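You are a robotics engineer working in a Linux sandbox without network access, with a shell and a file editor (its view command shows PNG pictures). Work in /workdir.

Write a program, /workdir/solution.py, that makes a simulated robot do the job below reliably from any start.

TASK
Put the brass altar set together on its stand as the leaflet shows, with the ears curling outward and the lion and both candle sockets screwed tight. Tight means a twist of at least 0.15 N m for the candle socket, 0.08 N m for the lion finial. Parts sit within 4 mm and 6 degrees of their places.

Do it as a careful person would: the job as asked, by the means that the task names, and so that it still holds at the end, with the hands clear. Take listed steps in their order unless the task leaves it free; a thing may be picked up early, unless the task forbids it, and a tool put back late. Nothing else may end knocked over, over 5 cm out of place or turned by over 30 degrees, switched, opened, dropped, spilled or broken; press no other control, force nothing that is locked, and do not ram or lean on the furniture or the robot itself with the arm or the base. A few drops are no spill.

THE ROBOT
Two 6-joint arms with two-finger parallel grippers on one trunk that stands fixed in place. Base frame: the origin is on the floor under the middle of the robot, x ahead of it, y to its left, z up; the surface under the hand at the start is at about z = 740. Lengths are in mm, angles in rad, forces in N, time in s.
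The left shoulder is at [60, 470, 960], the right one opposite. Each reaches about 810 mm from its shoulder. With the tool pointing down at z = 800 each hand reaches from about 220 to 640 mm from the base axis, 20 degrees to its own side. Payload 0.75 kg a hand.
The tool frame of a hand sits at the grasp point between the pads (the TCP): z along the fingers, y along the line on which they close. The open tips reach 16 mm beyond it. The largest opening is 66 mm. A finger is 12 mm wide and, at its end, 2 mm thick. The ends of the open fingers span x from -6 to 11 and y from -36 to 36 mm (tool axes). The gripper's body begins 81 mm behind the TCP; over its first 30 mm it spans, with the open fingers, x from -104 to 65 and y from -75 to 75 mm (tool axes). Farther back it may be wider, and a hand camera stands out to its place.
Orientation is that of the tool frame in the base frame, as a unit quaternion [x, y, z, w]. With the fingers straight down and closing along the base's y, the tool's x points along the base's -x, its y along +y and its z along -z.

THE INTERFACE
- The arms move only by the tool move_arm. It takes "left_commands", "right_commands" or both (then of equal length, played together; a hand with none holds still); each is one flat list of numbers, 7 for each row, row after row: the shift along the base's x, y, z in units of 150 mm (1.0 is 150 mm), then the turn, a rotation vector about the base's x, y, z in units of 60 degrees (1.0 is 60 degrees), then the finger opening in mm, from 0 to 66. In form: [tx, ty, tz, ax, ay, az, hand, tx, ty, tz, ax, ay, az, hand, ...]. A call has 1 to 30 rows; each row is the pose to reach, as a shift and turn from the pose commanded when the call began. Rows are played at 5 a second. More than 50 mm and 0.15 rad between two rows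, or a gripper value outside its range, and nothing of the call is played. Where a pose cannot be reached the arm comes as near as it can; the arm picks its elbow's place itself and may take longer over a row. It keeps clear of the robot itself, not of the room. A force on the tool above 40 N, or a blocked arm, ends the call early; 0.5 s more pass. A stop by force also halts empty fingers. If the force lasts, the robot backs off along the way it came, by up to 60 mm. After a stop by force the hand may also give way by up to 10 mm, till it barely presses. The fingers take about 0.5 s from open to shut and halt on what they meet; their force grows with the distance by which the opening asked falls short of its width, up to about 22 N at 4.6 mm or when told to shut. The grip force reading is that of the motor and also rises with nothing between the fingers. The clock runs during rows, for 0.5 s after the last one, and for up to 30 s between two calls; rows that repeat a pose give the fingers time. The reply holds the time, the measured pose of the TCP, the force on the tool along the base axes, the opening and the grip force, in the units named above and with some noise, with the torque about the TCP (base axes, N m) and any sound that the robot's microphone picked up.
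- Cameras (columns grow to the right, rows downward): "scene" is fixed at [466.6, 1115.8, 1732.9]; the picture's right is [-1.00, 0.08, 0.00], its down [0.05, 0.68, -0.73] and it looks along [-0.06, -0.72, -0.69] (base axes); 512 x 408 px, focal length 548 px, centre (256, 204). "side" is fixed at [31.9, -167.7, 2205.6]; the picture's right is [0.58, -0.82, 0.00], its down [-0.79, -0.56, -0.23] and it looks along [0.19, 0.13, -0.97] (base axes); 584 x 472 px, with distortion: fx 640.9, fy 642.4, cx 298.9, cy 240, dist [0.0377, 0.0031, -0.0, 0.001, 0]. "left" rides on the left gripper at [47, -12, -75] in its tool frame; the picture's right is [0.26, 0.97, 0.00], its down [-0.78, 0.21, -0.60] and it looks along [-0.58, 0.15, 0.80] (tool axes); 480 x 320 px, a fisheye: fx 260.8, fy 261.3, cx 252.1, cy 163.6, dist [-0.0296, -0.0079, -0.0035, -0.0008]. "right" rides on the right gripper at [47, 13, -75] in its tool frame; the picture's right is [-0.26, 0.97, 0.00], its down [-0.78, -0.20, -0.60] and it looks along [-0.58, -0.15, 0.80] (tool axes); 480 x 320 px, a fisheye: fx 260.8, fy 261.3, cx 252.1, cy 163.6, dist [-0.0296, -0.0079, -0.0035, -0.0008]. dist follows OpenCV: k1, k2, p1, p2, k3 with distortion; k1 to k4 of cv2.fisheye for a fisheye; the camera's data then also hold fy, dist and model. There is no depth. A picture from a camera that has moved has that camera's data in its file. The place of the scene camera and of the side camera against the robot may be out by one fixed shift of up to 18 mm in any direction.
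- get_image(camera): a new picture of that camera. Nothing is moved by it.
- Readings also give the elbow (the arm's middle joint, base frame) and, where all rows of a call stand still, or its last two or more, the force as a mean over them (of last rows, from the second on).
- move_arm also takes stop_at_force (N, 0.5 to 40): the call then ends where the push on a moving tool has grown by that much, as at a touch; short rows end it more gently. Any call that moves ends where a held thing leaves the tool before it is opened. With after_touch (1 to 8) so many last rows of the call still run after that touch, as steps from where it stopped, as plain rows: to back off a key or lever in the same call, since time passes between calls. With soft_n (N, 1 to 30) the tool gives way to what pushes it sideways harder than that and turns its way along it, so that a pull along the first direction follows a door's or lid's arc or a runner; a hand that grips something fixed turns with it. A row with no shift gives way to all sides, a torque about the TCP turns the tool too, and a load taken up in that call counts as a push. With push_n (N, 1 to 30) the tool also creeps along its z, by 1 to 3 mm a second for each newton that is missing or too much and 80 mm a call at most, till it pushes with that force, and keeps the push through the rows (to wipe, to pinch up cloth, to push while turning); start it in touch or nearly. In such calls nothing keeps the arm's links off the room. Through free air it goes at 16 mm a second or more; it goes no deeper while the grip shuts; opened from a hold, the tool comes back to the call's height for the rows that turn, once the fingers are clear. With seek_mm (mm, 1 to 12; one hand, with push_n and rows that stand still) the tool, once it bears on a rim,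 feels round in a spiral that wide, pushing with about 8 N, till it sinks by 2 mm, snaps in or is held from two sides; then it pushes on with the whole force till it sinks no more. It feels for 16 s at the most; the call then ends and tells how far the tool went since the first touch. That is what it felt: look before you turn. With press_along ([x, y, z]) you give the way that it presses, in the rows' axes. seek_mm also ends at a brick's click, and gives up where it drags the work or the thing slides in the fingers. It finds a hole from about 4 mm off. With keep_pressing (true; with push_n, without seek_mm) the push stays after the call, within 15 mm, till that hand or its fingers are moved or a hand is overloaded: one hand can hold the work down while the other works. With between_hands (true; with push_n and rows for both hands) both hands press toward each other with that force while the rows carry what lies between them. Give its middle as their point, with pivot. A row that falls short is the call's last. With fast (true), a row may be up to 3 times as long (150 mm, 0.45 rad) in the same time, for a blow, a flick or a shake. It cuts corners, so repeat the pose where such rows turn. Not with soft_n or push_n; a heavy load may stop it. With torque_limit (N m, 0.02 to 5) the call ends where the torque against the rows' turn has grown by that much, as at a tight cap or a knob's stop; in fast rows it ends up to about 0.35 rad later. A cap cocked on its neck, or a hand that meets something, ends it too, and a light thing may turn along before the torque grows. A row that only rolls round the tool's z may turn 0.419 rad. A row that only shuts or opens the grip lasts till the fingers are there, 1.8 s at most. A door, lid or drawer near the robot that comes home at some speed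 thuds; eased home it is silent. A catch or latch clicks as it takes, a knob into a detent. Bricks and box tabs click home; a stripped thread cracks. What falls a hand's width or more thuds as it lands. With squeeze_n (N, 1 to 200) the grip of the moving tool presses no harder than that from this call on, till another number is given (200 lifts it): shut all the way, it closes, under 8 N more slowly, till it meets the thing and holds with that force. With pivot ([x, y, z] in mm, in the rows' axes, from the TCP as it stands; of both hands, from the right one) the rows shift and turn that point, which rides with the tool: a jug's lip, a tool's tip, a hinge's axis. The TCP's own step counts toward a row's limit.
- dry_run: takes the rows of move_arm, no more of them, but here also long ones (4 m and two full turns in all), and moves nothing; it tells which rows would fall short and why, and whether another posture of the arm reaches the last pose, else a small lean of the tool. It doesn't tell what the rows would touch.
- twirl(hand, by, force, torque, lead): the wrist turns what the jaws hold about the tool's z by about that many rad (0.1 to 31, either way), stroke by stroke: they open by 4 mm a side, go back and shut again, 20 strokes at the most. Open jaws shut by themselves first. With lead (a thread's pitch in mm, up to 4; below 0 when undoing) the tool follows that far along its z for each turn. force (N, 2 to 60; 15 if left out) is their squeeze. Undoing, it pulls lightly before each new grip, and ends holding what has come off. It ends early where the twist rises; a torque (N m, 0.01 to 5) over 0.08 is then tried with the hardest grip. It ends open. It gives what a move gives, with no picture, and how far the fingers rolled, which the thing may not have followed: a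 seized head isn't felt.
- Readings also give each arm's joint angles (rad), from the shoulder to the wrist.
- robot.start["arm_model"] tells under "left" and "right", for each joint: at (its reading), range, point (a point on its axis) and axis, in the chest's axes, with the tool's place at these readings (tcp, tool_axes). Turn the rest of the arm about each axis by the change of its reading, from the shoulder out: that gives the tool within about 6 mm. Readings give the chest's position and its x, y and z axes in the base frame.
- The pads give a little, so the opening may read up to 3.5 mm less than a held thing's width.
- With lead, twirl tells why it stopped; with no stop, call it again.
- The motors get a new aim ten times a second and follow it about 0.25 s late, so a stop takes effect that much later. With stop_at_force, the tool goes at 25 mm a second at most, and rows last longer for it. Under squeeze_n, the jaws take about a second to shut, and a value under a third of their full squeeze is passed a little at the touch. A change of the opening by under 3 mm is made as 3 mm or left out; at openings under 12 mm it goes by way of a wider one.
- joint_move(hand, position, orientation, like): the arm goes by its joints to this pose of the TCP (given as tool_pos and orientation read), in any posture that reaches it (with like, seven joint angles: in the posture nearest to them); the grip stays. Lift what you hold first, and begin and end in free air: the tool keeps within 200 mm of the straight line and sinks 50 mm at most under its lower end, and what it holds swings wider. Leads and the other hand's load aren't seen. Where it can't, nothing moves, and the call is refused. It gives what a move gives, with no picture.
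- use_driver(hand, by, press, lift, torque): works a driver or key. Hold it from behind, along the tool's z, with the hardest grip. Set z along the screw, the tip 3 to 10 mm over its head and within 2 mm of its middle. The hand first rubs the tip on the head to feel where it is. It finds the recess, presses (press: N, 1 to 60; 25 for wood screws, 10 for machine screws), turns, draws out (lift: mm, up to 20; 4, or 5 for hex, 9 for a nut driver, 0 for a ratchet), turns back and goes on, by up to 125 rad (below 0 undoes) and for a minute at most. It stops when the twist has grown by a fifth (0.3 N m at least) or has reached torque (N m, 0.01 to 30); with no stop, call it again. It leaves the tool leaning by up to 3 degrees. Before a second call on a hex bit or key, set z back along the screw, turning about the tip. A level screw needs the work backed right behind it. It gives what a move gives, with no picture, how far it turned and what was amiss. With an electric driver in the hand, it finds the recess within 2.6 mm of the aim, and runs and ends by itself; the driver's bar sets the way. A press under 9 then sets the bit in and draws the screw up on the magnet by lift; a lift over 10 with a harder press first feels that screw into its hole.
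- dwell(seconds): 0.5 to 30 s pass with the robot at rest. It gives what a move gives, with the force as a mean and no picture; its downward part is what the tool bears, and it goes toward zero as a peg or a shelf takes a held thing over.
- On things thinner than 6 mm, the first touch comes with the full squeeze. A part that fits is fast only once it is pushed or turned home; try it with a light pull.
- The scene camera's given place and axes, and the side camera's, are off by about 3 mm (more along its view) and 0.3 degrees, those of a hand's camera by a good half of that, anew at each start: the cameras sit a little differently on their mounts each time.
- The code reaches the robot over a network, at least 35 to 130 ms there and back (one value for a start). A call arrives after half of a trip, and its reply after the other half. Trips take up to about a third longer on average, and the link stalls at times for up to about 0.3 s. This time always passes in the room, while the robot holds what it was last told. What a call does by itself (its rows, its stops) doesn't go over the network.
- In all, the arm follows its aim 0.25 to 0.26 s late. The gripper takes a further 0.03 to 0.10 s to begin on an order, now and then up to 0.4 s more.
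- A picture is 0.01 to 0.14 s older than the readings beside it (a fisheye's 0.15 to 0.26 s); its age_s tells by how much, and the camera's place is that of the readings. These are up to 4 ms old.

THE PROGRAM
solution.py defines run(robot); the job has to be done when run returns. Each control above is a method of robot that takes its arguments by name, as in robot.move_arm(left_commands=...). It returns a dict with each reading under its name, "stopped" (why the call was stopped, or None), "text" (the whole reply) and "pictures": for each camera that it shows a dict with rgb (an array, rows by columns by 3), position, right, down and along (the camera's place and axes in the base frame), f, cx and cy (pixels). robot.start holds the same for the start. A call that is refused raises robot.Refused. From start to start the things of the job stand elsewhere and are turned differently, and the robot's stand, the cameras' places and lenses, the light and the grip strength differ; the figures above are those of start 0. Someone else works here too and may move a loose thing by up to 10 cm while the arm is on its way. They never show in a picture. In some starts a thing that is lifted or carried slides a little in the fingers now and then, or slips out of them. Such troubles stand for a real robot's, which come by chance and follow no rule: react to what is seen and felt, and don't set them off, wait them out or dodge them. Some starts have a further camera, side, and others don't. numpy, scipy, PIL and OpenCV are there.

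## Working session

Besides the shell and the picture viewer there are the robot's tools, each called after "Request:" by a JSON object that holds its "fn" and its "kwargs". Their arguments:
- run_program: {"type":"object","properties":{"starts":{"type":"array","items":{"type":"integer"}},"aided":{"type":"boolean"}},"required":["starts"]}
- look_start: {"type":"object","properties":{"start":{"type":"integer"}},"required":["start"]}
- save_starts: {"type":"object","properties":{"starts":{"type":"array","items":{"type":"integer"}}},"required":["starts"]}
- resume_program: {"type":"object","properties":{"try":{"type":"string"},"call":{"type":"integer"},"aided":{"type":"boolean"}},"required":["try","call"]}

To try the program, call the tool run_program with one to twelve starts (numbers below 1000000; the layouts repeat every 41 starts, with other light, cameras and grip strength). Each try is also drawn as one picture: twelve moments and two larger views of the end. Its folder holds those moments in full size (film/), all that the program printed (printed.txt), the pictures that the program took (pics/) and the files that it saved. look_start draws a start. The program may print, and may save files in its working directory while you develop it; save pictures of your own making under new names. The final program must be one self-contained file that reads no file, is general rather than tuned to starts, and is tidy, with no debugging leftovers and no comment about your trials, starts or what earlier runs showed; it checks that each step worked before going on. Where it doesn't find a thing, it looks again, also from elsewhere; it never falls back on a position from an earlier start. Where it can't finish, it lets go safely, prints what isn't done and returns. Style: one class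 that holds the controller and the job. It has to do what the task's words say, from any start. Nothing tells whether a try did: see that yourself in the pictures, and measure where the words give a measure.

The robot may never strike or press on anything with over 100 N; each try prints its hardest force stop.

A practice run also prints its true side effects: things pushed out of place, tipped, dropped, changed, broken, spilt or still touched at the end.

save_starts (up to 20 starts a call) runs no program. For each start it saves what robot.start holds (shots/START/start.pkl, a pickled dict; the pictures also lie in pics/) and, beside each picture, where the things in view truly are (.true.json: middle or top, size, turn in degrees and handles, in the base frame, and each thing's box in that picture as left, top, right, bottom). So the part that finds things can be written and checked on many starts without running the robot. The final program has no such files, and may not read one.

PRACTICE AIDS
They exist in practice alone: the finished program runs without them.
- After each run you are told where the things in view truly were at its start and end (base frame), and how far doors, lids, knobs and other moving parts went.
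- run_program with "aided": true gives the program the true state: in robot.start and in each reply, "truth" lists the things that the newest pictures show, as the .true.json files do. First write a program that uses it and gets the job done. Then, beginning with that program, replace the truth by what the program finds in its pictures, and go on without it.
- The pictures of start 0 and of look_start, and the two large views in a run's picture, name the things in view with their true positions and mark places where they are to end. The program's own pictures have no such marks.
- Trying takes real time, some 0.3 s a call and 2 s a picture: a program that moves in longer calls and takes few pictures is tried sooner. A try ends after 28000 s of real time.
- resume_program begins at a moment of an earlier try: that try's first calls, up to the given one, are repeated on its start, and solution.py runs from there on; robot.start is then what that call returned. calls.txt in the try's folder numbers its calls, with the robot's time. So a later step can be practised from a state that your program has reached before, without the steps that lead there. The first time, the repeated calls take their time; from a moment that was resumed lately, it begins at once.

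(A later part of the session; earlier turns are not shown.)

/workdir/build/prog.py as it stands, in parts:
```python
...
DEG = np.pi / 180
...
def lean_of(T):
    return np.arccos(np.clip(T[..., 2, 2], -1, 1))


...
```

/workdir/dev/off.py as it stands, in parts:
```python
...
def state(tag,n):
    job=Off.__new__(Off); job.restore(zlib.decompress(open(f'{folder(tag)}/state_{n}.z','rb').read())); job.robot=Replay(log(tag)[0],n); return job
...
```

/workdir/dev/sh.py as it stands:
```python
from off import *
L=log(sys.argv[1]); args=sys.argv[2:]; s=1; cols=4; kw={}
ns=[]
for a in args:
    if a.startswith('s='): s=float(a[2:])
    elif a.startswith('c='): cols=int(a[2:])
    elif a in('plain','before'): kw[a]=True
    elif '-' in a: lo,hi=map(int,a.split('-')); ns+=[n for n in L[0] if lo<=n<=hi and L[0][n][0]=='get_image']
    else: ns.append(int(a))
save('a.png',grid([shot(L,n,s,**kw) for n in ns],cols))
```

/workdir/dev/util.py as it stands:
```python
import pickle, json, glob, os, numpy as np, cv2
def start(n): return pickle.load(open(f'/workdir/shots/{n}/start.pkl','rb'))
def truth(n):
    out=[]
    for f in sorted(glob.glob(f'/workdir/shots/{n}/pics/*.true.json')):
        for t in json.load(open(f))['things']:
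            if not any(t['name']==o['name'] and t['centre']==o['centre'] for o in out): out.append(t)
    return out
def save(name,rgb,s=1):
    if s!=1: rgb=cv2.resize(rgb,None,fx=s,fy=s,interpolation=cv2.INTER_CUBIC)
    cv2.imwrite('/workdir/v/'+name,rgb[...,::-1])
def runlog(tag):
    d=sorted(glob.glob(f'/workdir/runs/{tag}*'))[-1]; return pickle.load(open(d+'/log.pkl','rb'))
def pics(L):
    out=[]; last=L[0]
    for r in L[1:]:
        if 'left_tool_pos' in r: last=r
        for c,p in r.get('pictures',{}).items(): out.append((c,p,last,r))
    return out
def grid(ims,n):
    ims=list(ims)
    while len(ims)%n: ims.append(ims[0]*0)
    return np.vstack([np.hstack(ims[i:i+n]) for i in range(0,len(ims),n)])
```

View /workdir/runs/021_start2/film.png

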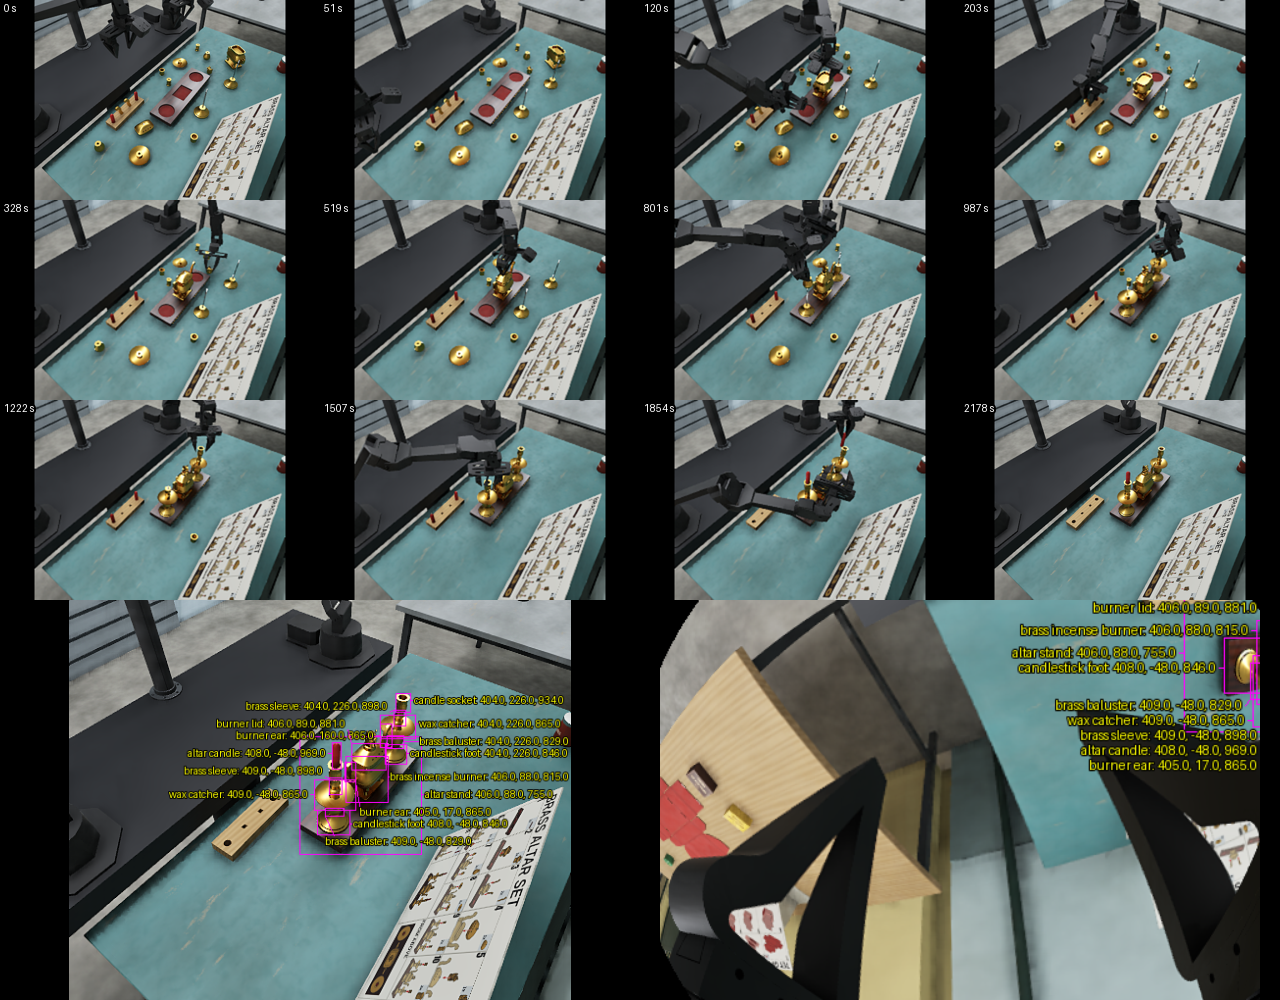

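```bash
cd /workdir && grep -v hover runs/021_start2/printed.txt | cut -c1-150 | sed -n '141,420p' | grep -v "near \|\] at " | head -230
```

```text
[374] held 0.81 in hand [ 0.06  0.04  0.11  0.92 -1.2  -4.04] gap 23.1
[381] view 0.68 0.79 267.0 cos 0.18 changed [ 0.6   0.53 -0.44]
[389] entered off [ -0.35  -0.24  -0.25   0.25   0.32 115.76] F [-1.07 -0.11  0.47] fit 0.69
[392] down off [ 0.46  0.27 -0.28 -1.51  1.61  1.77] F [-0.98 -1.52  6.44] fit 0.69
[395] left off [-0.03 -0.14 -0.35 -0.64  1.2   1.35] F [ 1.24  1.28 -2.9 ] fit 0.83
== 396 t=830 cpu=44 catcher
[396] leg catcher left cost 0.02 pitch 0.0 width 23 
[402] gap 23.4 of 23 moved [-0.  0.  0.]
[404] held 0.82 in hand [-0.46 -0.82  0.    0.8  -0.37  0.45] gap 23.4
[410] view 0.84 0.41 255.0 cos 0.22 changed [-0.21  0.23 -0.33]
[416] entered off [-0.02 -0.02  0.32 -0.4   0.71 68.17] F [ 0.3  -0.17  0.37] fit 0.84
[418] down off [-0.12 -0.14  0.07  1.28 -0.45  1.37] F [0.02 0.24 8.31] fit 0.84
[421] left off [-0.17  0.    0.03  1.4  -0.62  1.35] F [-0.04  0.57 -3.1 ] fit 0.88
== 422 t=882 cpu=47 catcher
[422] leg catcher right cost 0.07 pitch 15.0 width 23 
[430] gap 23.1 of 23 moved [-0.33 -0.63 -0.2 ]
[432] held 0.85 in hand [ 0.1  -0.96  0.31  0.05 -0.07  0.38] gap 23.1
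[438] view 0.78 0.5 275.0 cos 0.1 changed [-0.33 -0.15 -0.44]
[446] entered off [ 0.35 -0.29  0.05  0.07  0.4  68.59] F [1.27 2.27 0.53] fit 0.79
[449] down off [ 0.34 -0.56 -0.34  1.78 -0.04  0.2 ] F [ 0.96 -0.17  4.48] fit 0.79
[452] left off [ 0.06  0.18 -0.33  1.09  0.79  1.2 ] F [ 0.2   0.29 -2.87] fit 0.81
== 453 t=943 cpu=49 sleeve
[453] leg sleeve left cost 0.04 pitch 15.0 width 23 
[459] gap 24.0 of 23 moved [0.57 0.13 0.23]
[461] held 0.71 in hand [ 0.2  -0.44 -0.09  0.66  0.51  0.39] gap 24.0
[467] view 0.57 0.69 268.0 cos 0.28 changed [-0.02  0.04 -0.21]
[473] entered off [-0.09  0.12  0.12  0.47 -0.37 42.62] F [ 0.9  -0.91  1.56] fit 0.61
[475] down off [-0.09 -0.04 -0.09  0.78 -0.25  1.9 ] F [ 0.46 -0.37  9.17] fit 0.61
[478] left off [ 0.09 -0.09 -0.12  0.69  0.09  1.76] F [-0.98  0.28 -3.14] fit None
== 479 t=994 cpu=52 sleeve
[479] leg sleeve right cost 0.39 pitch 30.0 width 23 
[486] gap 23.7 of 23 moved [-0.31 -0.37 -0.03]
[488] held 0.73 in hand [-0.13  0.07 -0.02 -0.56 -0.48  0.34] gap 23.7
[496] view 0.66 0.6 232.0 cos 0.09 changed [-0.24 -0.19 -0.03]
[500] entered off [ 0.32 -0.1  -0.28  0.17  0.2  43.22] F [1.17 0.29 1.47] fit 0.59
[502] down off [ 0.19 -0.51 -0.2   1.39  0.37  1.41] F [-0.65 -1.05  5.22] fit 0.59
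[505] left off [ 0.16  0.08 -0.25  0.64  0.38  1.45] F [ 0.45  0.74 -3.19] fit 0.82
== 506 t=1052 cpu=54 socket
[506] leg socket left cost 0.19 pitch 15.0 width 27 
[514] gap 25.5 of 27 moved [-0.85  0.45 -0.12]
[516] held 0.92 in hand [-0.32 -0.16 -0.08  1.15 -0.16  0.8 ] gap 25.5
[523] view 0.84 0.65 241.0 cos 0.1 changed [-0.   -0.04 -0.23]
[527] entered off [ 0.12 -0.75  0.07 -0.52 -0.19  6.1 ] F [1.12 0.57 9.55] fit 0.84
[531] left off [-0.   -0.02 -0.06 -0.39 -0.27  5.73] F [-0.6  -0.33 -3.17] fit 0.91
== 531 t=1104 cpu=56 socket
[531] screw left pitch 0.0 span 335
[539] gap 26.7 of 28 moved [-0.4  -0.33 -0.31]
[540] turned 180 twist 0.02 M [ 0.02 -0.02  0.12] F [-1.   0.9  4.4] gap 26.1 z 30.1
[541] turned 335 twist -0.03 M [0.01 0.03 0.08] F [ 2.3 -3.1  8.4] gap 26.1 z 29.3
[546] stroke off [ 0.28 -0.33  5.19] yaw 121 total 335 fit 0.88
[548] gap 27.0 of 28 moved [-0.6   0.68 -0.05]
[549] stopped: stopped in row 12 (left hand): the torque grew by the amount asked; the commanded pose is 
[549] turned 70 twist -0.17 M [ 0.14  0.16 -0.07] F [ 1.5 -0.1  1.2] gap 25.8 z 28.3
[550] turned 73 twist -0.0 M [0.02 0.02 0.1 ] F [-2.   1.3  3.8] gap 25.8 z 28.2
[551] turned 76 twist -0.02 M [-0.02 -0.01  0.08] F [-1.6  0.5  3.8] gap 25.8 z 28.1
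[552] turned 79 twist 0.01 M [0.04 0.08 0.11] F [-0.4 -0.1  7.8] gap 25.8 z 28.0
[553] turned 259 twist 0.05 M [0.   0.25 0.15] F [ 2.2 -2.2 11.5] gap 25.8 z 27.4
[554] turned 335 twist 0.01 M [0.15 0.09 0.12] F [ 0.6 -2.3  9.5] gap 25.8 z 27.2
[559] stroke off [-0.08 -0.23  4.32] yaw 121 total 670 fit 0.87
[562] gap 27.3 of 28 moved [-0.77  0.75  0.54]
[563] turned 180 twist 0.01 M [-0.06 -0.16  0.13] F [-3.6  3.9  3.4] gap 26.1 z 27.8
[564] turned 335 twist -0.04 M [-0.39  0.    0.08] F [ 1.3 -1.8  6. ] gap 26.1 z 27.3
[569] stroke off [-0.13 -0.03  3.48] yaw 121 total 1004 fit 0.88
[572] gap 27.3 of 28 moved [0. 0. 0.]
[573] turned 180 twist -0.06 M [-0.09 -0.07  0.06] F [-0.8  1.7  3. ] gap 27.0 z 29.1
[574] turned 335 twist -0.04 M [-0.08  0.05  0.07] F [ 3.4 -3.6  8.4] gap 26.7 z 27.8
[579] stroke off [-0.17  0.05  2.51] yaw 121 total 1339 fit 0.89
[582] gap 27.0 of 28 moved [ 0.12 -0.   -0.15]
[583] stopped: stopped in row 21 (left hand): the torque grew by the amount asked; the commanded pose is 
[583] turned 131 twist -0.17 M [ 0.13  0.15 -0.07] F [ 0.2 -0.8  0.4] gap 25.8 z 27.9
[584] turned 134 twist 0.07 M [-0.04 -0.1   0.17] F [-2.1  0.1  2.5] gap 25.8 z 27.8
[585] turned 136 twist 0.12 M [ 0.04 -0.04  0.22] F [ 0.4 -0.4  4. ] gap 25.8 z 27.8
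[586] turned 139 twist 0.14 M [0.11 0.03 0.24] F [-0.3  0.1  6. ] gap 25.8 z 27.8
[587] turned 141 twist 0.16 M [-0.03 -0.13  0.26] F [-1.7  1.4  6.3] gap 25.8 z 27.8
[588] turned 144 twist 0.17 M [0.24 0.08 0.27] F [-0.7 -0.7  7.3] gap 25.8 z 27.7
[589] turned 146 twist 0.2 M [0.18 0.1  0.3 ] F [0.7 0.4 7.5] gap 25.8 z 27.7
[590] turned 149 twist 0.18 M [ 0.09 -0.25  0.28] F [-2.9  1.7  6.6] gap 25.8 z 27.8
[591] turned 151 twist 0.19 M [-0.17 -0.15  0.29] F [-1.7  1.8  5.6] gap 25.8 z 27.7
[592] turned 153 twist 0.18 M [-0.15  0.02  0.28] F [-2.3  2.4  6.7] gap 25.8 z 27.8
[593] turned 156 twist 0.2 M [0.06 0.26 0.3 ] F [ 1.4 -0.9 10.1] gap 25.8 z 27.7
[594] turned 159 twist 0.11 M [-0.23 -0.07  0.21] F [-0.3  1.1  4.9] gap 25.8 z 27.8
[595] turned 161 twist 0.13 M [0.13 0.29 0.23] F [ 3.1 -2.4 10.2] gap 25.8 z 27.5
[596] turned 164 twist 0.25 M [0.14 0.26 0.35] F [ 2.3 -0.8 11.8] gap 25.8 z 27.8
[597] turned 166 twist 0.09 M [-0.24 -0.16  0.19] F [-2.3  2.1  6.4] gap 25.8 z 27.7
[598] turned 169 twist 0.15 M [0.04 0.11 0.25] F [-0.3  1.2  8.4] gap 25.8 z 27.7
[599] turned 171 twist 0.18 M [0.1  0.23 0.28] F [ 1.3 -0.9  9.7] gap 25.8 z 27.8
[600] turned 174 twist 0.09 M [-0.23 -0.13  0.19] F [-2.   2.5  7.1] gap 25.8 z 27.8
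[601] turned 176 twist 0.16 M [0.03 0.14 0.26] F [ 0.3 -0.2  8.1] gap 25.8 z 27.8
[602] turned 179 twist 0.13 M [-0.27 -0.13  0.23] F [0.1 0.  5.7] gap 25.8 z 27.8
[603] turned 181 twist 0.14 M [-0.24  0.06  0.24] F [ 1.7 -0.4  7.6] gap 25.8 z 27.8
[604] turned 183 twist 0.21 M [-0.18  0.06  0.31] F [ 0.4 -1.   6.8] gap 25.8 z 27.8
[605] turned 185 twist 0.26 M [0.03 0.29 0.36] F [ 4.2 -3.4 10.5] gap 25.8 z 27.8
[606] turned 188 twist 0.26 M [-0.04  0.21  0.36] F [ 2.9 -2.1  8.1] gap 25.8 z 28.0
[607] turned 190 twist 0.15 M [-0.12  0.11  0.25] F [ 3.7 -1.2  8.5] gap 25.8 z 28.0
[608] turned 192 twist 0.14 M [-0.2  -0.02  0.24] F [ 3.  -1.4  6.3] gap 25.8 z 28.0
[609] turned 195 twist 0.16 M [-0.09  0.19  0.26] F [ 3.6 -2.8  8.2] gap 25.8 z 28.0
[610] turned 197 twist 0.26 M [-0.15  0.06  0.36] F [ 2.8 -1.3  6.7] gap 25.8 z 28.0
[611] turned 199 twist 0.23 M [-0.08  0.19  0.33] F [ 4.2 -2.5  8.6] gap 25.8 z 27.9
[612] turned 201 twist 0.31 M [-0.13  0.24  0.41] F [ 3.1 -1.5  8.3] gap 25.8 z 28.0
[616] tight 0.31 total 1541 off [ 0.01 -0.28  2.11] yaw 121
== 616 t=1314 cpu=57 socket
[616] leg socket right cost 0.54 pitch 30.0 width 27 
[624] gap 26.1 of 27 moved [0. 0. 0.]
[626] held 0.77 in hand [-0.12  0.11  0.54 -0.41 -0.23 -0.6 ] gap 26.1
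[632] view 0.73 0.73 237.0 cos 0.16 changed [0.03 0.07 0.16]
[636] entered off [-0.4   0.44 -0.26  0.26  0.27  5.53] F [-1.19 -0.59  4.36] fit 0.73
[640] left off [-0.01  0.3  -0.21  0.12  0.52  5.19] F [ 0.12 -0.01 -3.14] fit 0.87
== 640 t=1362 cpu=59 socket
[640] screw right pitch 15.0 span 160
[642] shifted socket 0.05 0.43 [ 0.   -0.    0.    5.79  1.29 -0.  ]
[645] shifted socket 0.02 0.67 [-0.   -0.   -0.   -5.88 -1.62  0.  ]
[648] gap 27.6 of 28 moved [-0.03  0.45  0.06]
[649] turned 160 twist -0.01 M [ 0.21 -0.02  0.14] F [-3.7 -6.6  2. ] gap 27.0 z 30.2
[653] stroke off [ 0.22 -0.48  4.97] yaw -15 total 160 fit 0.73
[656] gap 26.4 of 28 moved [ 0.03 -0.1  -0.05]
[657] stopped: stopped in row 16 (right hand): the torque grew by the amount asked; the commanded pose is
[657] turned 98 twist -0.16 M [-0.04  0.03 -0.07] F [-0.8 -0.6  0.6] gap 26.1 z 29.7
[658] turned 101 twist 0.05 M [-0.04  0.    0.14] F [-1.2 -3.6  7.7] gap 26.1 z 29.8
[659] turned 104 twist 0.01 M [-0.02 -0.07  0.09] F [-1.8 -4.2  7.6] gap 26.1 z 29.4
[660] turned 107 twist -0.0 M [-0.18  0.1   0.06] F [ 2.7  2.5 11.9] gap 26.1 z 29.5
[661] turned 159 twist -0.03 M [ 0.15 -0.07  0.11] F [-3.1 -5.6  6. ] gap 26.1 z 29.2
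[665] stroke off [ 0.26 -1.02  4.75] yaw -15 total 319 fit 0.67
[668] gap 27.6 of 28 moved [ 0.48  0.45 -0.81]
[669] stopped: stopped in row 5 (right hand): the torque grew by the amount asked; the commanded pose is 
[669] turned 20 twist -0.12 M [ 0.11 -0.25 -0.1 ] F [-6.4 -5.4 -0.3] gap 26.1 z 29.3
[670] turned 23 twist -0.04 M [0.04 0.16 0.09] F [ 4.2  2.2 10. ] gap 26.1 z 29.1
[671] turned 26 twist -0.02 M [-0.17  0.04  0.09] F [ 2.6  2.4 10.3] gap 26.1 z 29.3
[672] turned 28 twist 0.03 M [-0.13  0.03  0.14] F [4.  2.  9.8] gap 26.1 z 29.2
[673] turned 159 twist 0.06 M [-0.08  0.14  0.12] F [-3.6 -5.5  7. ] gap 25.8 z 28.6
[677] stroke off [-0.24  0.03  4.55] yaw -15 total 478 fit 0.65
[679] gap 27.9 of 28 moved [-0.07  0.31  0.06]
[680] turned 160 twist 0.0 M [ 0.15 -0.04  0.14] F [-3.8 -6.6  3.2] gap 27.3 z 29.5
[684] stroke off [-0.38  0.32  4.24] yaw -15 total 638 fit 0.76
[685] gap 26.7 of 28 moved [0.57 0.17 0.13]
[686] stopped: stopped in row 23 (right hand): the torque grew by the amount asked; the commanded pose is
[686] turned 144 twist -0.13 M [-0.2   0.15 -0.09] F [3.7 4.9 6.1] gap 25.8 z 28.4
[687] turned 147 twist 0.0 M [-0.04  0.21  0.08] F [ 0.6 -0.2  9.7] gap 25.8 z 28.5
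[688] turned 150 twist -0.03 M [ 0.24 -0.14  0.14] F [-3.2 -6.3  5.9] gap 25.8 z 28.3
[689] turned 153 twist -0.04 M [ 0.26 -0.18  0.14] F [-2.6 -5.6  5. ] gap 25.8 z 28.0
[690] turned 159 twist -0.02 M [ 0.13 -0.02  0.11] F [-3.2 -5.7  6.5] gap 25.8 z 28.1
[694] stroke off [-0.53 -0.24  3.82] yaw -15 total 797 fit 0.77
[696] gap 27.3 of 28 moved [ 0.27 -0.2  -0.19]
[697] stopped: stopped in row 25 (right hand): the torque grew by the amount asked; the commanded pose is
[697] turned 159 twist -0.16 M [-0.08  0.05 -0.09] F [1.2 3.3 1.7] gap 26.7 z 27.9
[701] stroke off [-0.54 -0.56  3.35] yaw -15 total 956 fit 0.65
[703] gap 27.3 of 28 moved [ 0.02 -0.48  0.02]
[704] stopped: stopped in row 20 (right hand): the torque grew by the amount asked; the commanded pose is
[704] turned 124 twist -0.12 M [-0.22  0.09 -0.08] F [3.9 4.6 3.9] gap 25.8 z 27.7
[705] turned 127 twist -0.05 M [ 0.13 -0.19  0.08] F [-1.5 -3.9  4.9] gap 25.8 z 27.7
[706] turned 130 twist 0.02 M [ 0.04 -0.08  0.13] F [ 0.  -1.6  6.2] gap 25.8 z 27.8
[707] turned 133 twist -0.02 M [ 0.1  -0.03  0.1 ] F [-1.9 -3.4  6.1] gap 25.8 z 28.1
[708] turned 160 twist 0.0 M [0.06 0.03 0.11] F [-1.9 -4.6  5.6] gap 25.5 z 27.8
[712] stroke off [-0.44 -1.81  2.8 ] yaw -15 total 1116 fit 0.62
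[714] gap 27.6 of 28 moved [ 0.11 -0.23 -0.14]
[715] turned 160 twist -0.0 M [0.1  0.01 0.12] F [-3.1 -6.8  2.1] gap 26.7 z 28.7
[719] stroke off [-0.29 -2.18  2.46] yaw -15 total 1276 fit 0.8
[721] gap 27.0 of 28 moved [ 0.1  -0.04  0.56]
[722] stopped: stopped in row 15 (right hand): the torque grew by the amount asked; the commanded pose is
[722] turned 93 twist -0.15 M [-0.16  0.03 -0.08] F [-0.1  1.2 -0.1] gap 26.1 z 28.6
[723] turned 96 twist -0.01 M [ 0.03 -0.12  0.08] F [-1.4 -3.6  6.2] gap 26.1 z 28.1
[724] turned 98 twist 0.02 M [-0.04 -0.12  0.09] F [-1.6 -4.1  6.1] gap 26.1 z 28.0
[725] turned 102 twist 0.03 M [ 0.02 -0.09  0.12] F [-0.9 -2.6  6.9] gap 26.1 z 28.0
[726] turned 160 twist -0.03 M [ 0.17 -0.08  0.12] F [-2.7 -5.6  5.6] gap 25.8 z 27.4
[730] stroke off [-0.37 -2.46  2.09] yaw -15 total 1436 fit 0.62
[732] gap 27.6 of 28 moved [ 0.19  0.38 -0.42]
[733] stopped: stopped in row 4 (right hand): the torque grew by the amount asked; the commanded pose is 
[733] turned 17 twist -0.11 M [ 0.09 -0.21 -0.07] F [-6.8 -6.9 -0.7] gap 26.1 z 28.4
[734] turned 20 twist 0.03 M [-0.23  0.08  0.17] F [3.9 2.5 9.8] gap 26.1 z 28.2
[735] turned 23 twist 0.09 M [0.15 0.   0.18] F [3.8 2.9 9.9] gap 26.1 z 28.0
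[736] turned 26 twist 0.08 M [0.   0.15 0.22] F [4.  2.7 9.3] gap 26.1 z 27.9
[737] turned 29 twist 0.15 M [ 0.03 -0.11  0.22] F [3.  1.4 9.3] gap 26.1 z 27.9
[738] turned 31 twist 0.18 M [-0.01 -0.08  0.26] F [ 3.2  2.7 10. ] gap 26.1 z 27.9
[739] turned 34 twist 0.18 M [ 0.   -0.11  0.25] F [ 3.4  2.6 10.3] gap 26.1 z 28.1
[740] turned 36 twist 0.23 M [ 0.1  -0.18  0.28] F [2.9 1.5 8.1] gap 26.1 z 28.2
[741] turned 39 twist 0.2 M [-0.02 -0.08  0.28] F [3.3 3.3 8.8] gap 26.1 z 28.1
[742] turned 41 twist 0.24 M [-0.01 -0.1   0.31] F [3.4 2.4 9.5] gap 26.1 z 28.2
[743] turned 44 twist 0.17 M [-0.02 -0.08  0.25] F [1.7 1.6 8.1] gap 26.1 z 28.3
[744] turned 46 twist 0.16 M [-0.08 -0.06  0.24] F [ 4.3  2.7 10.4] gap 26.1 z 28.2
[745] turned 49 twist 0.23 M [ 0.02 -0.09  0.31] F [ 2.2  2.  11.1] gap 26.1 z 28.4
[746] turned 51 twist 0.25 M [ 0.02 -0.09  0.33] F [3.5 3.1 9.2] gap 26.1 z 28.5
[747] turned 53 twist 0.23 M [ 0.   -0.11  0.3 ] F [ 0.9 -0.6  8.4] gap 26.1 z 28.4
[748] turned 56 twist 0.22 M [ 0.03 -0.11  0.29] F [ 3.7  2.6 10.1] gap 25.8 z 28.7
[749] turned 58 twist 0.25 M [ 0.   -0.11  0.32] F [2.  1.9 8. ] gap 25.8 z 28.7
[750] turned 61 twist 0.29 M [-0.04 -0.36  0.31] F [-0.1 -2.5  6.6] gap 25.8 z 28.8
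[754] tight 0.29 total 1496 off [-1.34 -0.28  1.96] yaw -15
== 754 t=1609 cpu=62 candle
[754] leg candle right cost 0.14 pitch 15.0 width 16 
[761] gap 14.4 of 16 moved [-0.4  -1.59 -0.77]
[763] held 0.42 in hand [-0.55  0.49 -0.2  -0.67 -0.44  0.08] gap 14.4
[769] view 0.55 0.82 232.0 cos 0.31 changed [-0.24 -0.55  0.55]
[773] entered off [ 0.36  0.86  0.11 -0.71 -0.08 15.86] F [4.9  6.63 3.25] fit 0.5
[775] down off [ 0.13  0.88  0.02 -2.02  0.97  3.52] F [0.94 1.06 8.91] fit 0.5
[778] left off [ 0.04  0.84 -0.16 -0.95  0.38  3.09] F [-6.22 -6.88 -3.75] fit 0.7
== 778 t=1651 cpu=64 candle
[778] leg candle left cost 0.15 pitch 15.0 width 16 
[786] gap 14.4 of 16 moved [ 0.13 -0.65 -0.59]
[788] held 0.32 in hand [ 1.2  -0.62 -0.29  1.15  1.48  0.62] gap 14.4
[790] shifted candle 0.36 0.54 [ 0.33 -2.63  2.94  0.91  0.15  0.79]
[794] view 0.51 0.75 252.0 cos 0.31 changed [-0.72  0.59 -0.02]
[798] shifted candle 0.23 0.38 [ -0.69 -10.    -1.31   1.56   0.28  -0.77]
[798] entered off [ 3.64 -9.62  1.82  6.16  3.02 14.59] F [ 0.86 -0.78  8.1 ] fit 0.38
[800] down off [ 0.74 -1.5  -0.    4.64  2.49  5.19] F [-2.02  2.82  5.72] fit 0.38
[803] left off [ 0.38 -0.19  0.32  5.92  2.39  6.86] F [-1.06  0.11 -3.48] fit 0.76
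== 803 t=1703 cpu=66 candle
[803] leg candle left cost 0.01 pitch 0.0 width 16 
[809] gap 14.7 of 16 moved [ 0.16 -0.27  0.24]
[811] held 0.6 in hand [-0.93  3.72 -0.88 -4.65 -1.08 -0.35] gap 14.7
[817] view 0.51 0.86 232.0 cos 0.14 changed [ 0.16 -0.23 -2.15]
[825] entered off [ 0.75 -1.79 -0.39  2.57  0.44 24.7 ] F [ 2.18 -1.43 12.34] fit 0.5
[831] view 0.51 0.72 322.0 cos 0.2 changed [-0.54  0.22 -0.08]
[835] entered off [ 0.34 -0.78 -0.54  3.65  0.56 24.81] F [ 0.79 -1.38 17.7 ] fit 0.52
[842] view 0.47 0.82 253.0 cos 0.53 changed [-0.19  0.11 -0.41]
[848] entered off [ 0.65 -1.39 -0.54  4.03  0.68 24.67] F [ 1.52 -0.97 17.42] fit 0.43
[855] view 0.45 0.85 227.0 cos 0.21 changed [-0.84  0.77 -0.75]
[859] shifted candle 0.41 0.6 [ 0.48 -0.13 -0.08 -1.82  0.65  5.66]
[859] entered off [ 0.02 -1.96  0.16  7.19  2.04 18.81] F [ 0.24 -1.59 16.58] fit 0.6
Trying again: the candle doesn't go in.
== 861 t=1784 cpu=72 candle
[861] leg candle left cost 0.0 pitch 10.0 width 16 
[869] view 0.62 0.74 238.0 cos 0.24 changed [-2.22  1.59  0.64]
[881] shifted candle 0.44 0.56 [-0.76 -4.37 -2.35  0.1   0.07  1.08]
[883] entered off [ 0.11 -0.26  0.33  2.49  1.41 20.91] F [-4.19  2.41  6.66] fit 0.57
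[888] view 0.55 0.87 235.0 cos 0.47 changed [-1.2   1.27  0.96]
[892] entered off [ 0.89 -3.09  0.21  5.12  0.55 21.41] F [ 0.56 -1.44 15.  ] fit 0.55
[898] view 0.58 0.79 309.0 cos -0.12 changed [-0.61  0.43  0.44]
[902] entered off [ 1.08 -2.97  0.02  3.35  0.44 21.49] F [ 2.63 -2.78  8.48] fit 0.54
[908] view 0.55 0.8 237.0 cos 0.39 changed [-1.35  1.36  1.27]
[912] shifted candle 0.43 0.53 [ 0.66 -2.95  0.49 -0.22  0.28  1.98]
[912] entered off [ 0.9  -4.48 -0.49  5.43  1.3  20.53] F [ 3.18 -2.16  9.27] fit 0.53
Trying again: the candle doesn't go in.
```

```bash
cd /workdir/dev && export OMP_NUM_THREADS=1 && python - <<'E'
from util import *
for x in truth(2): print(x['name'], x['centre'], x['size'])
E
python sh.py 021_start2 1055 1057 1061 1063 1065 1070 1072 1074 s=1.3 c=3; for s in 0 3 4 6 7; do echo start $s; grep -h "Trying\|stopped: \|leg \|spare\|REPOSE" ../runs/021_start$s/printed.txt | grep -v "torque grew" | cut -c1-130; done
```

```text
altar stand [406.0, 88.0, 755.0] [380.0, 116.0, 31.0]
candlestick foot [566.0, 314.0, 822.0] [72.0, 72.0, 164.0]
brass baluster [358.0, 430.0, 763.0] [42.0, 42.0, 46.0]
wax catcher [259.0, 292.0, 753.0] [86.0, 82.0, 26.0]
brass sleeve [271.0, 469.0, 760.0] [25.0, 25.0, 40.0]
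altar candle [251.0, -77.0, 781.0] [16.0, 16.0, 72.0]
candlestick foot [535.0, 57.0, 822.0] [72.0, 72.0, 164.0]
brass baluster [294.0, -357.0, 763.0] [42.0, 42.0, 46.0]
wax catcher [447.0, -285.0, 753.0] [86.0, 82.0, 26.0]
brass sleeve [305.0, 116.0, 760.0] [25.0, 25.0, 40.0]
altar candle [256.0, -237.0, 781.0] [16.0, 16.0, 72.0]
brass incense burner [506.0, 480.0, 791.0] [137.0, 73.0, 103.0]
burner ear [253.0, -136.0, 787.0] [34.0, 8.0, 83.0]
burner ear [254.0, -192.0, 787.0] [34.0, 8.0, 83.0]
burner lid [377.0, -173.0, 761.0] [81.0, 57.0, 43.0]
candle socket [227.0, 161.0, 756.0] [31.0, 29.0, 32.0]
start 0
[38] leg burner left cost 0.03 pitch 0.0 width 56 
[80] leg ear right cost 0.37 pitch 15.0 width 7.5 
[105] leg ear right cost 4.29 pitch 45.0 width 7.5 
Trying again: the right hand was stopped short.
[120] leg ear right cost 5.23 pitch 44.0 width 7.5 swap
[137] leg ear left cost 0.66 pitch 71.0 width 7.5 
[158] leg lid right cost 2.39 pitch 30.0 width 4 
[193] leg lion left cost inf pitch 135.0 width 27.6 
Trying again: no hand can bring the lion to its place.
[193] leg lion left cost inf pitch 135.0 width 27.6 
Trying again: no hand can bring the lion to its place.
[193] leg lion left cost inf pitch 135.0 width 27.6 
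Trying again: no hand can bring the lion to its place.
start 3
[38] leg burner left cost 0.08 pitch 0.0 width 56 
[64] leg ear left cost 0.67 pitch 30.0 width 7.5 
[118] leg ear right cost 1.1 pitch 30.0 width 7.5 
[154] leg ear left cost 0.06 pitch 0.0 width 7.5 
[183] leg lid right cost 1.7 pitch 30.0 width 56 
Trying again: the lid is no longer where it was.
[191] leg lid right cost 2.35 pitch 30.0 width 56 
Trying again: the right hand was stopped short.
[212] leg lid right cost 3.29 pitch 22.0 width 56 relay
[227] leg lid left cost 0.14 pitch 15.0 width 56 
[261] leg lion left cost inf pitch 135.0 width 27.6 
Trying again: no hand can bring the lion to its place.
[261] leg lion left cost inf pitch 135.0 width 27.6 
Trying again: no hand can bring the lion to its place.
start 4
[38] leg burner left cost 0.24 pitch 15.0 width 56 
[67] leg ear right cost 0.76 pitch 0.0 width 7.5 
[93] leg ear right cost 2.24 pitch 30.0 width 7.5 
[110] travel spare -5.9
[111] stopped: , approached as far as the arm can: row 3 (row 3: the arm can't take that pose from this p
Trying again: the left arm was stopped on its way.
[112] leg ear right cost 0.14 pitch 30.0 width 7.5 
[118] travel spare -8.1
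[131] leg lid right cost 0.25 pitch 15.0 width 56 
[159] leg lion left cost 3.02 pitch 60.0 width 27.6 
[404] leg foot right cost 0.0 pitch 0.0 width 6 
[433] leg foot left cost 0.01 pitch 0.0 width 6 
[468] leg baluster left cost 0.63 pitch 30.0 width 25 
[492] leg baluster right cost 0.66 pitch 30.0 width 25 
[524] leg catcher right cost 0.0 pitch 0.0 width 23 
[558] leg catcher left cost 0.1 pitch 15.0 width 23 
[588] stopped: , approached as far as the arm can: row 9 (row 9: the arm would meet the robot's body; sho
Trying again: the left arm was stopped on its way.
[616] leg sleeve right cost 0.0 pitch 0.0 width 23 
[639] leg sleeve left cost inf pitch 90.0 width 23 
Trying again: no hand can bring the sleeve to its place.
[639] leg sleeve left cost inf pitch 90.0 width 23 
Trying again: no hand can bring the sleeve to its place.
start 6
[38] leg burner left cost 0.07 pitch 0.0 width 56 
[63] leg ear left cost 1.66 pitch 15.0 width 7.5 
[100] leg ear left cost 2.54 pitch 30.0 width 7.5 
[133] leg lid right cost 4.21 pitch 45.0 width 4 
[183] leg lion left cost inf pitch 135.0 width 27.6 
Trying again: no hand can bring the lion to its place.
[183] leg lion left cost inf pitch 135.0 width 27.6 
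Trying again: no hand can bring the lion to its place.
[183] leg lion left cost inf pitch 135.0 width 27.6 
Trying again: no hand can bring the lion to its place.
[183] leg lion left cost inf pitch 135.0 width 27.6 
Trying again: no hand can bring the lion to its place.
start 7
[38] leg burner left cost 0.85 pitch 45.0 width 56 
[50] stopped: stopped in row 4 (left hand): the force on the tool passed its limit at 40 N (the readings
Trying again: the left arm was stopped on its way.
[50] leg burner left cost 0.26 pitch 45.0 width 56 
[51] stopped: stopped in row 6 (left hand): the force on the tool passed its limit at 40 N (the readings
Trying again: the left arm was stopped on its way.
[51] leg burner left cost 0.26 pitch 45.0 width 56 
[72] travel spare -7.2
[77] leg ear right cost 0.2 pitch 15.0 width 7.5 
[114] leg ear left cost 0.57 pitch 15.0 width 7.5 
[159] leg ear right cost 0.18 pitch 15.0 width 7.5 
[187] leg lid right cost 1.14 pitch 30.0 width 56 
[215] leg lion left cost 5.03 pitch 75.0 width 27.6 
[227] stopped: , approached as far as the arm can: row 9 (row 9: joint 5 at its end (1 is at the shoulder
Trying again: the left arm was stopped on its way.
[227] leg lion left cost inf pitch 135.0 width 27.6 
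Trying again: no hand can bring the lion to its place.
```

View /workdir/v/a.png

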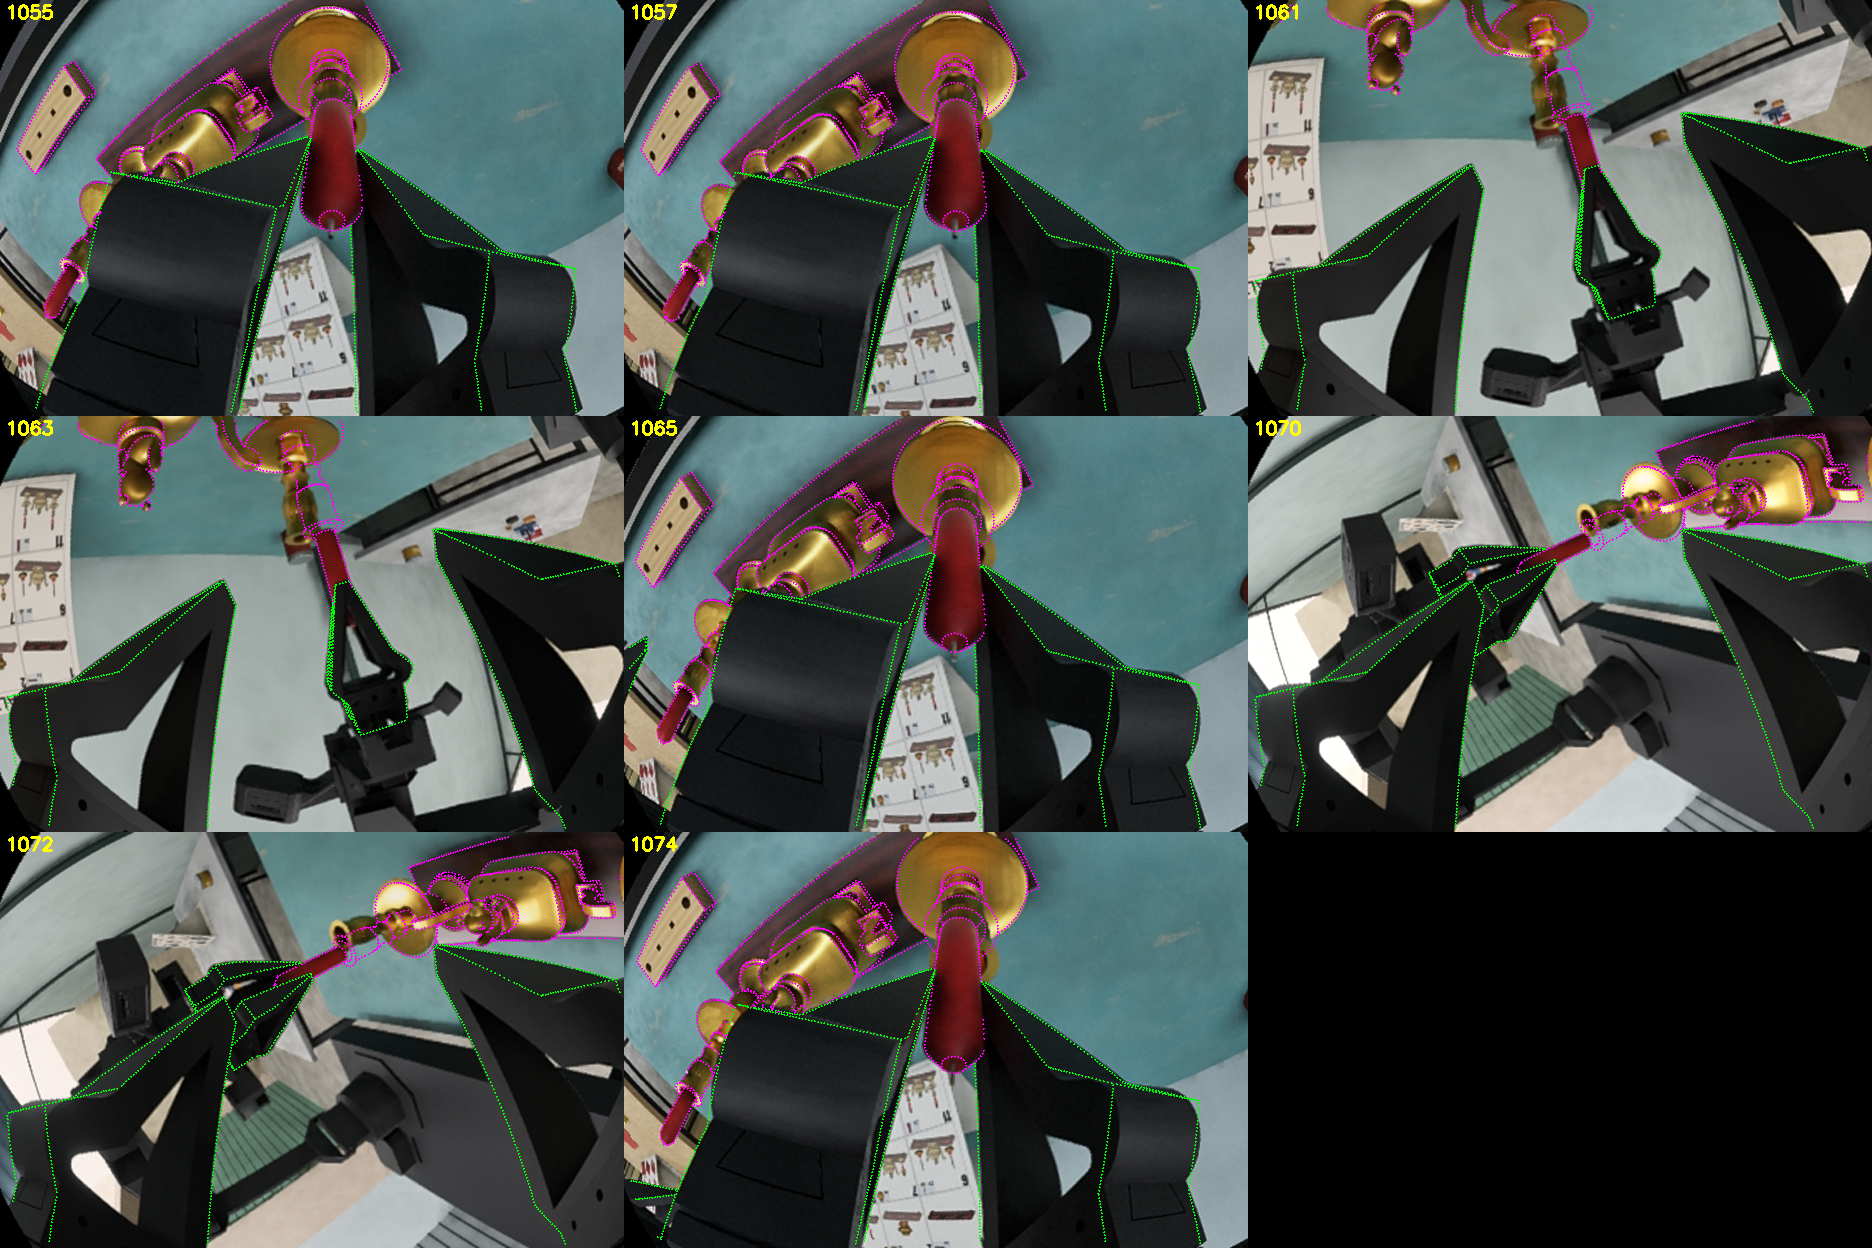

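```bash
cd /workdir/dev && export OMP_NUM_THREADS=1 && python sh.py 021_start2 523 531 616 769 790 794 796 798 803 s=1.2 c=3; python - <<'E'
from off import *
for n in (506,531,616,640,754,778,803,861):
    job=state('021_start2',n)
    print(n, ' | '.join(f'{t.kind[:3]} {t.T[:3,3].round(1)} {lean_of(t.T)/DEG:.1f}' for t in job.things if t.seat and t.T[1,3]>180))
E
```

```text
506 foo [406.4 221.8 764.4] 0.0 | bal [406.7 221.1 805.9] 0.2 | cat [406.8 221.8 851.9] 0.5 | sle [406.7 221.4 878.2] 0.1
531 foo [406.6 221.9 764.4] 0.1 | bal [406.8 221.  806. ] 0.2 | cat [406.4 221.  852. ] 0.5 | sle [406.7 220.9 878.4] 0.2 | soc [407.  221.5 922.2] 0.1
616 foo [406.6 221.9 764.4] 0.1 | bal [406.8 221.1 806. ] 0.2 | cat [406.2 221.2 852. ] 0.5 | sle [405.8 221.5 878.4] 0.4 | soc [406.5 221.4 918.6] 0.3
640 foo [406.4 220.9 764.4] 0.0 | bal [405.8 220.6 806. ] 0.2 | cat [406.1 221.2 852. ] 0.5 | sle [405.7 221.6 878.4] 0.4 | soc [406.5 221.4 918.6] 0.3
754 foo [406.3 220.8 764.4] 0.0 | bal [405.7 220.6 805.9] 0.2 | cat [406.  221.1 851.9] 0.5 | sle [405.7 221.6 878.4] 0.4 | soc [406.4 221.4 918.6] 0.3
778 foo [406.2 221.  764.4] 0.0 | bal [405.7 220.3 805.9] 0.1 | cat [406.  221.1 851.9] 0.6 | sle [405.7 221.5 878.4] 0.4 | soc [406.5 221.4 918.5] 0.3
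803 foo [406.3 221.  764.4] 0.1 | bal [405.8 220.  805.9] 0.1 | cat [406.2 220.8 851.9] 0.4 | sle [405.6 221.2 878.3] 0.2 | soc [406.4 220.8 918.1] 0.4 | can [411.6 216.9 936.7] 0.4
861 foo [406.7 221.8 764.4] 0.0 | bal [406.9 221.8 805.9] 0.2 | cat [408.  222.6 852.5] 0.7 | sle [406.5 221.5 878.2] 0.3 | soc [406.9 221.2 919. ] 0.5
```

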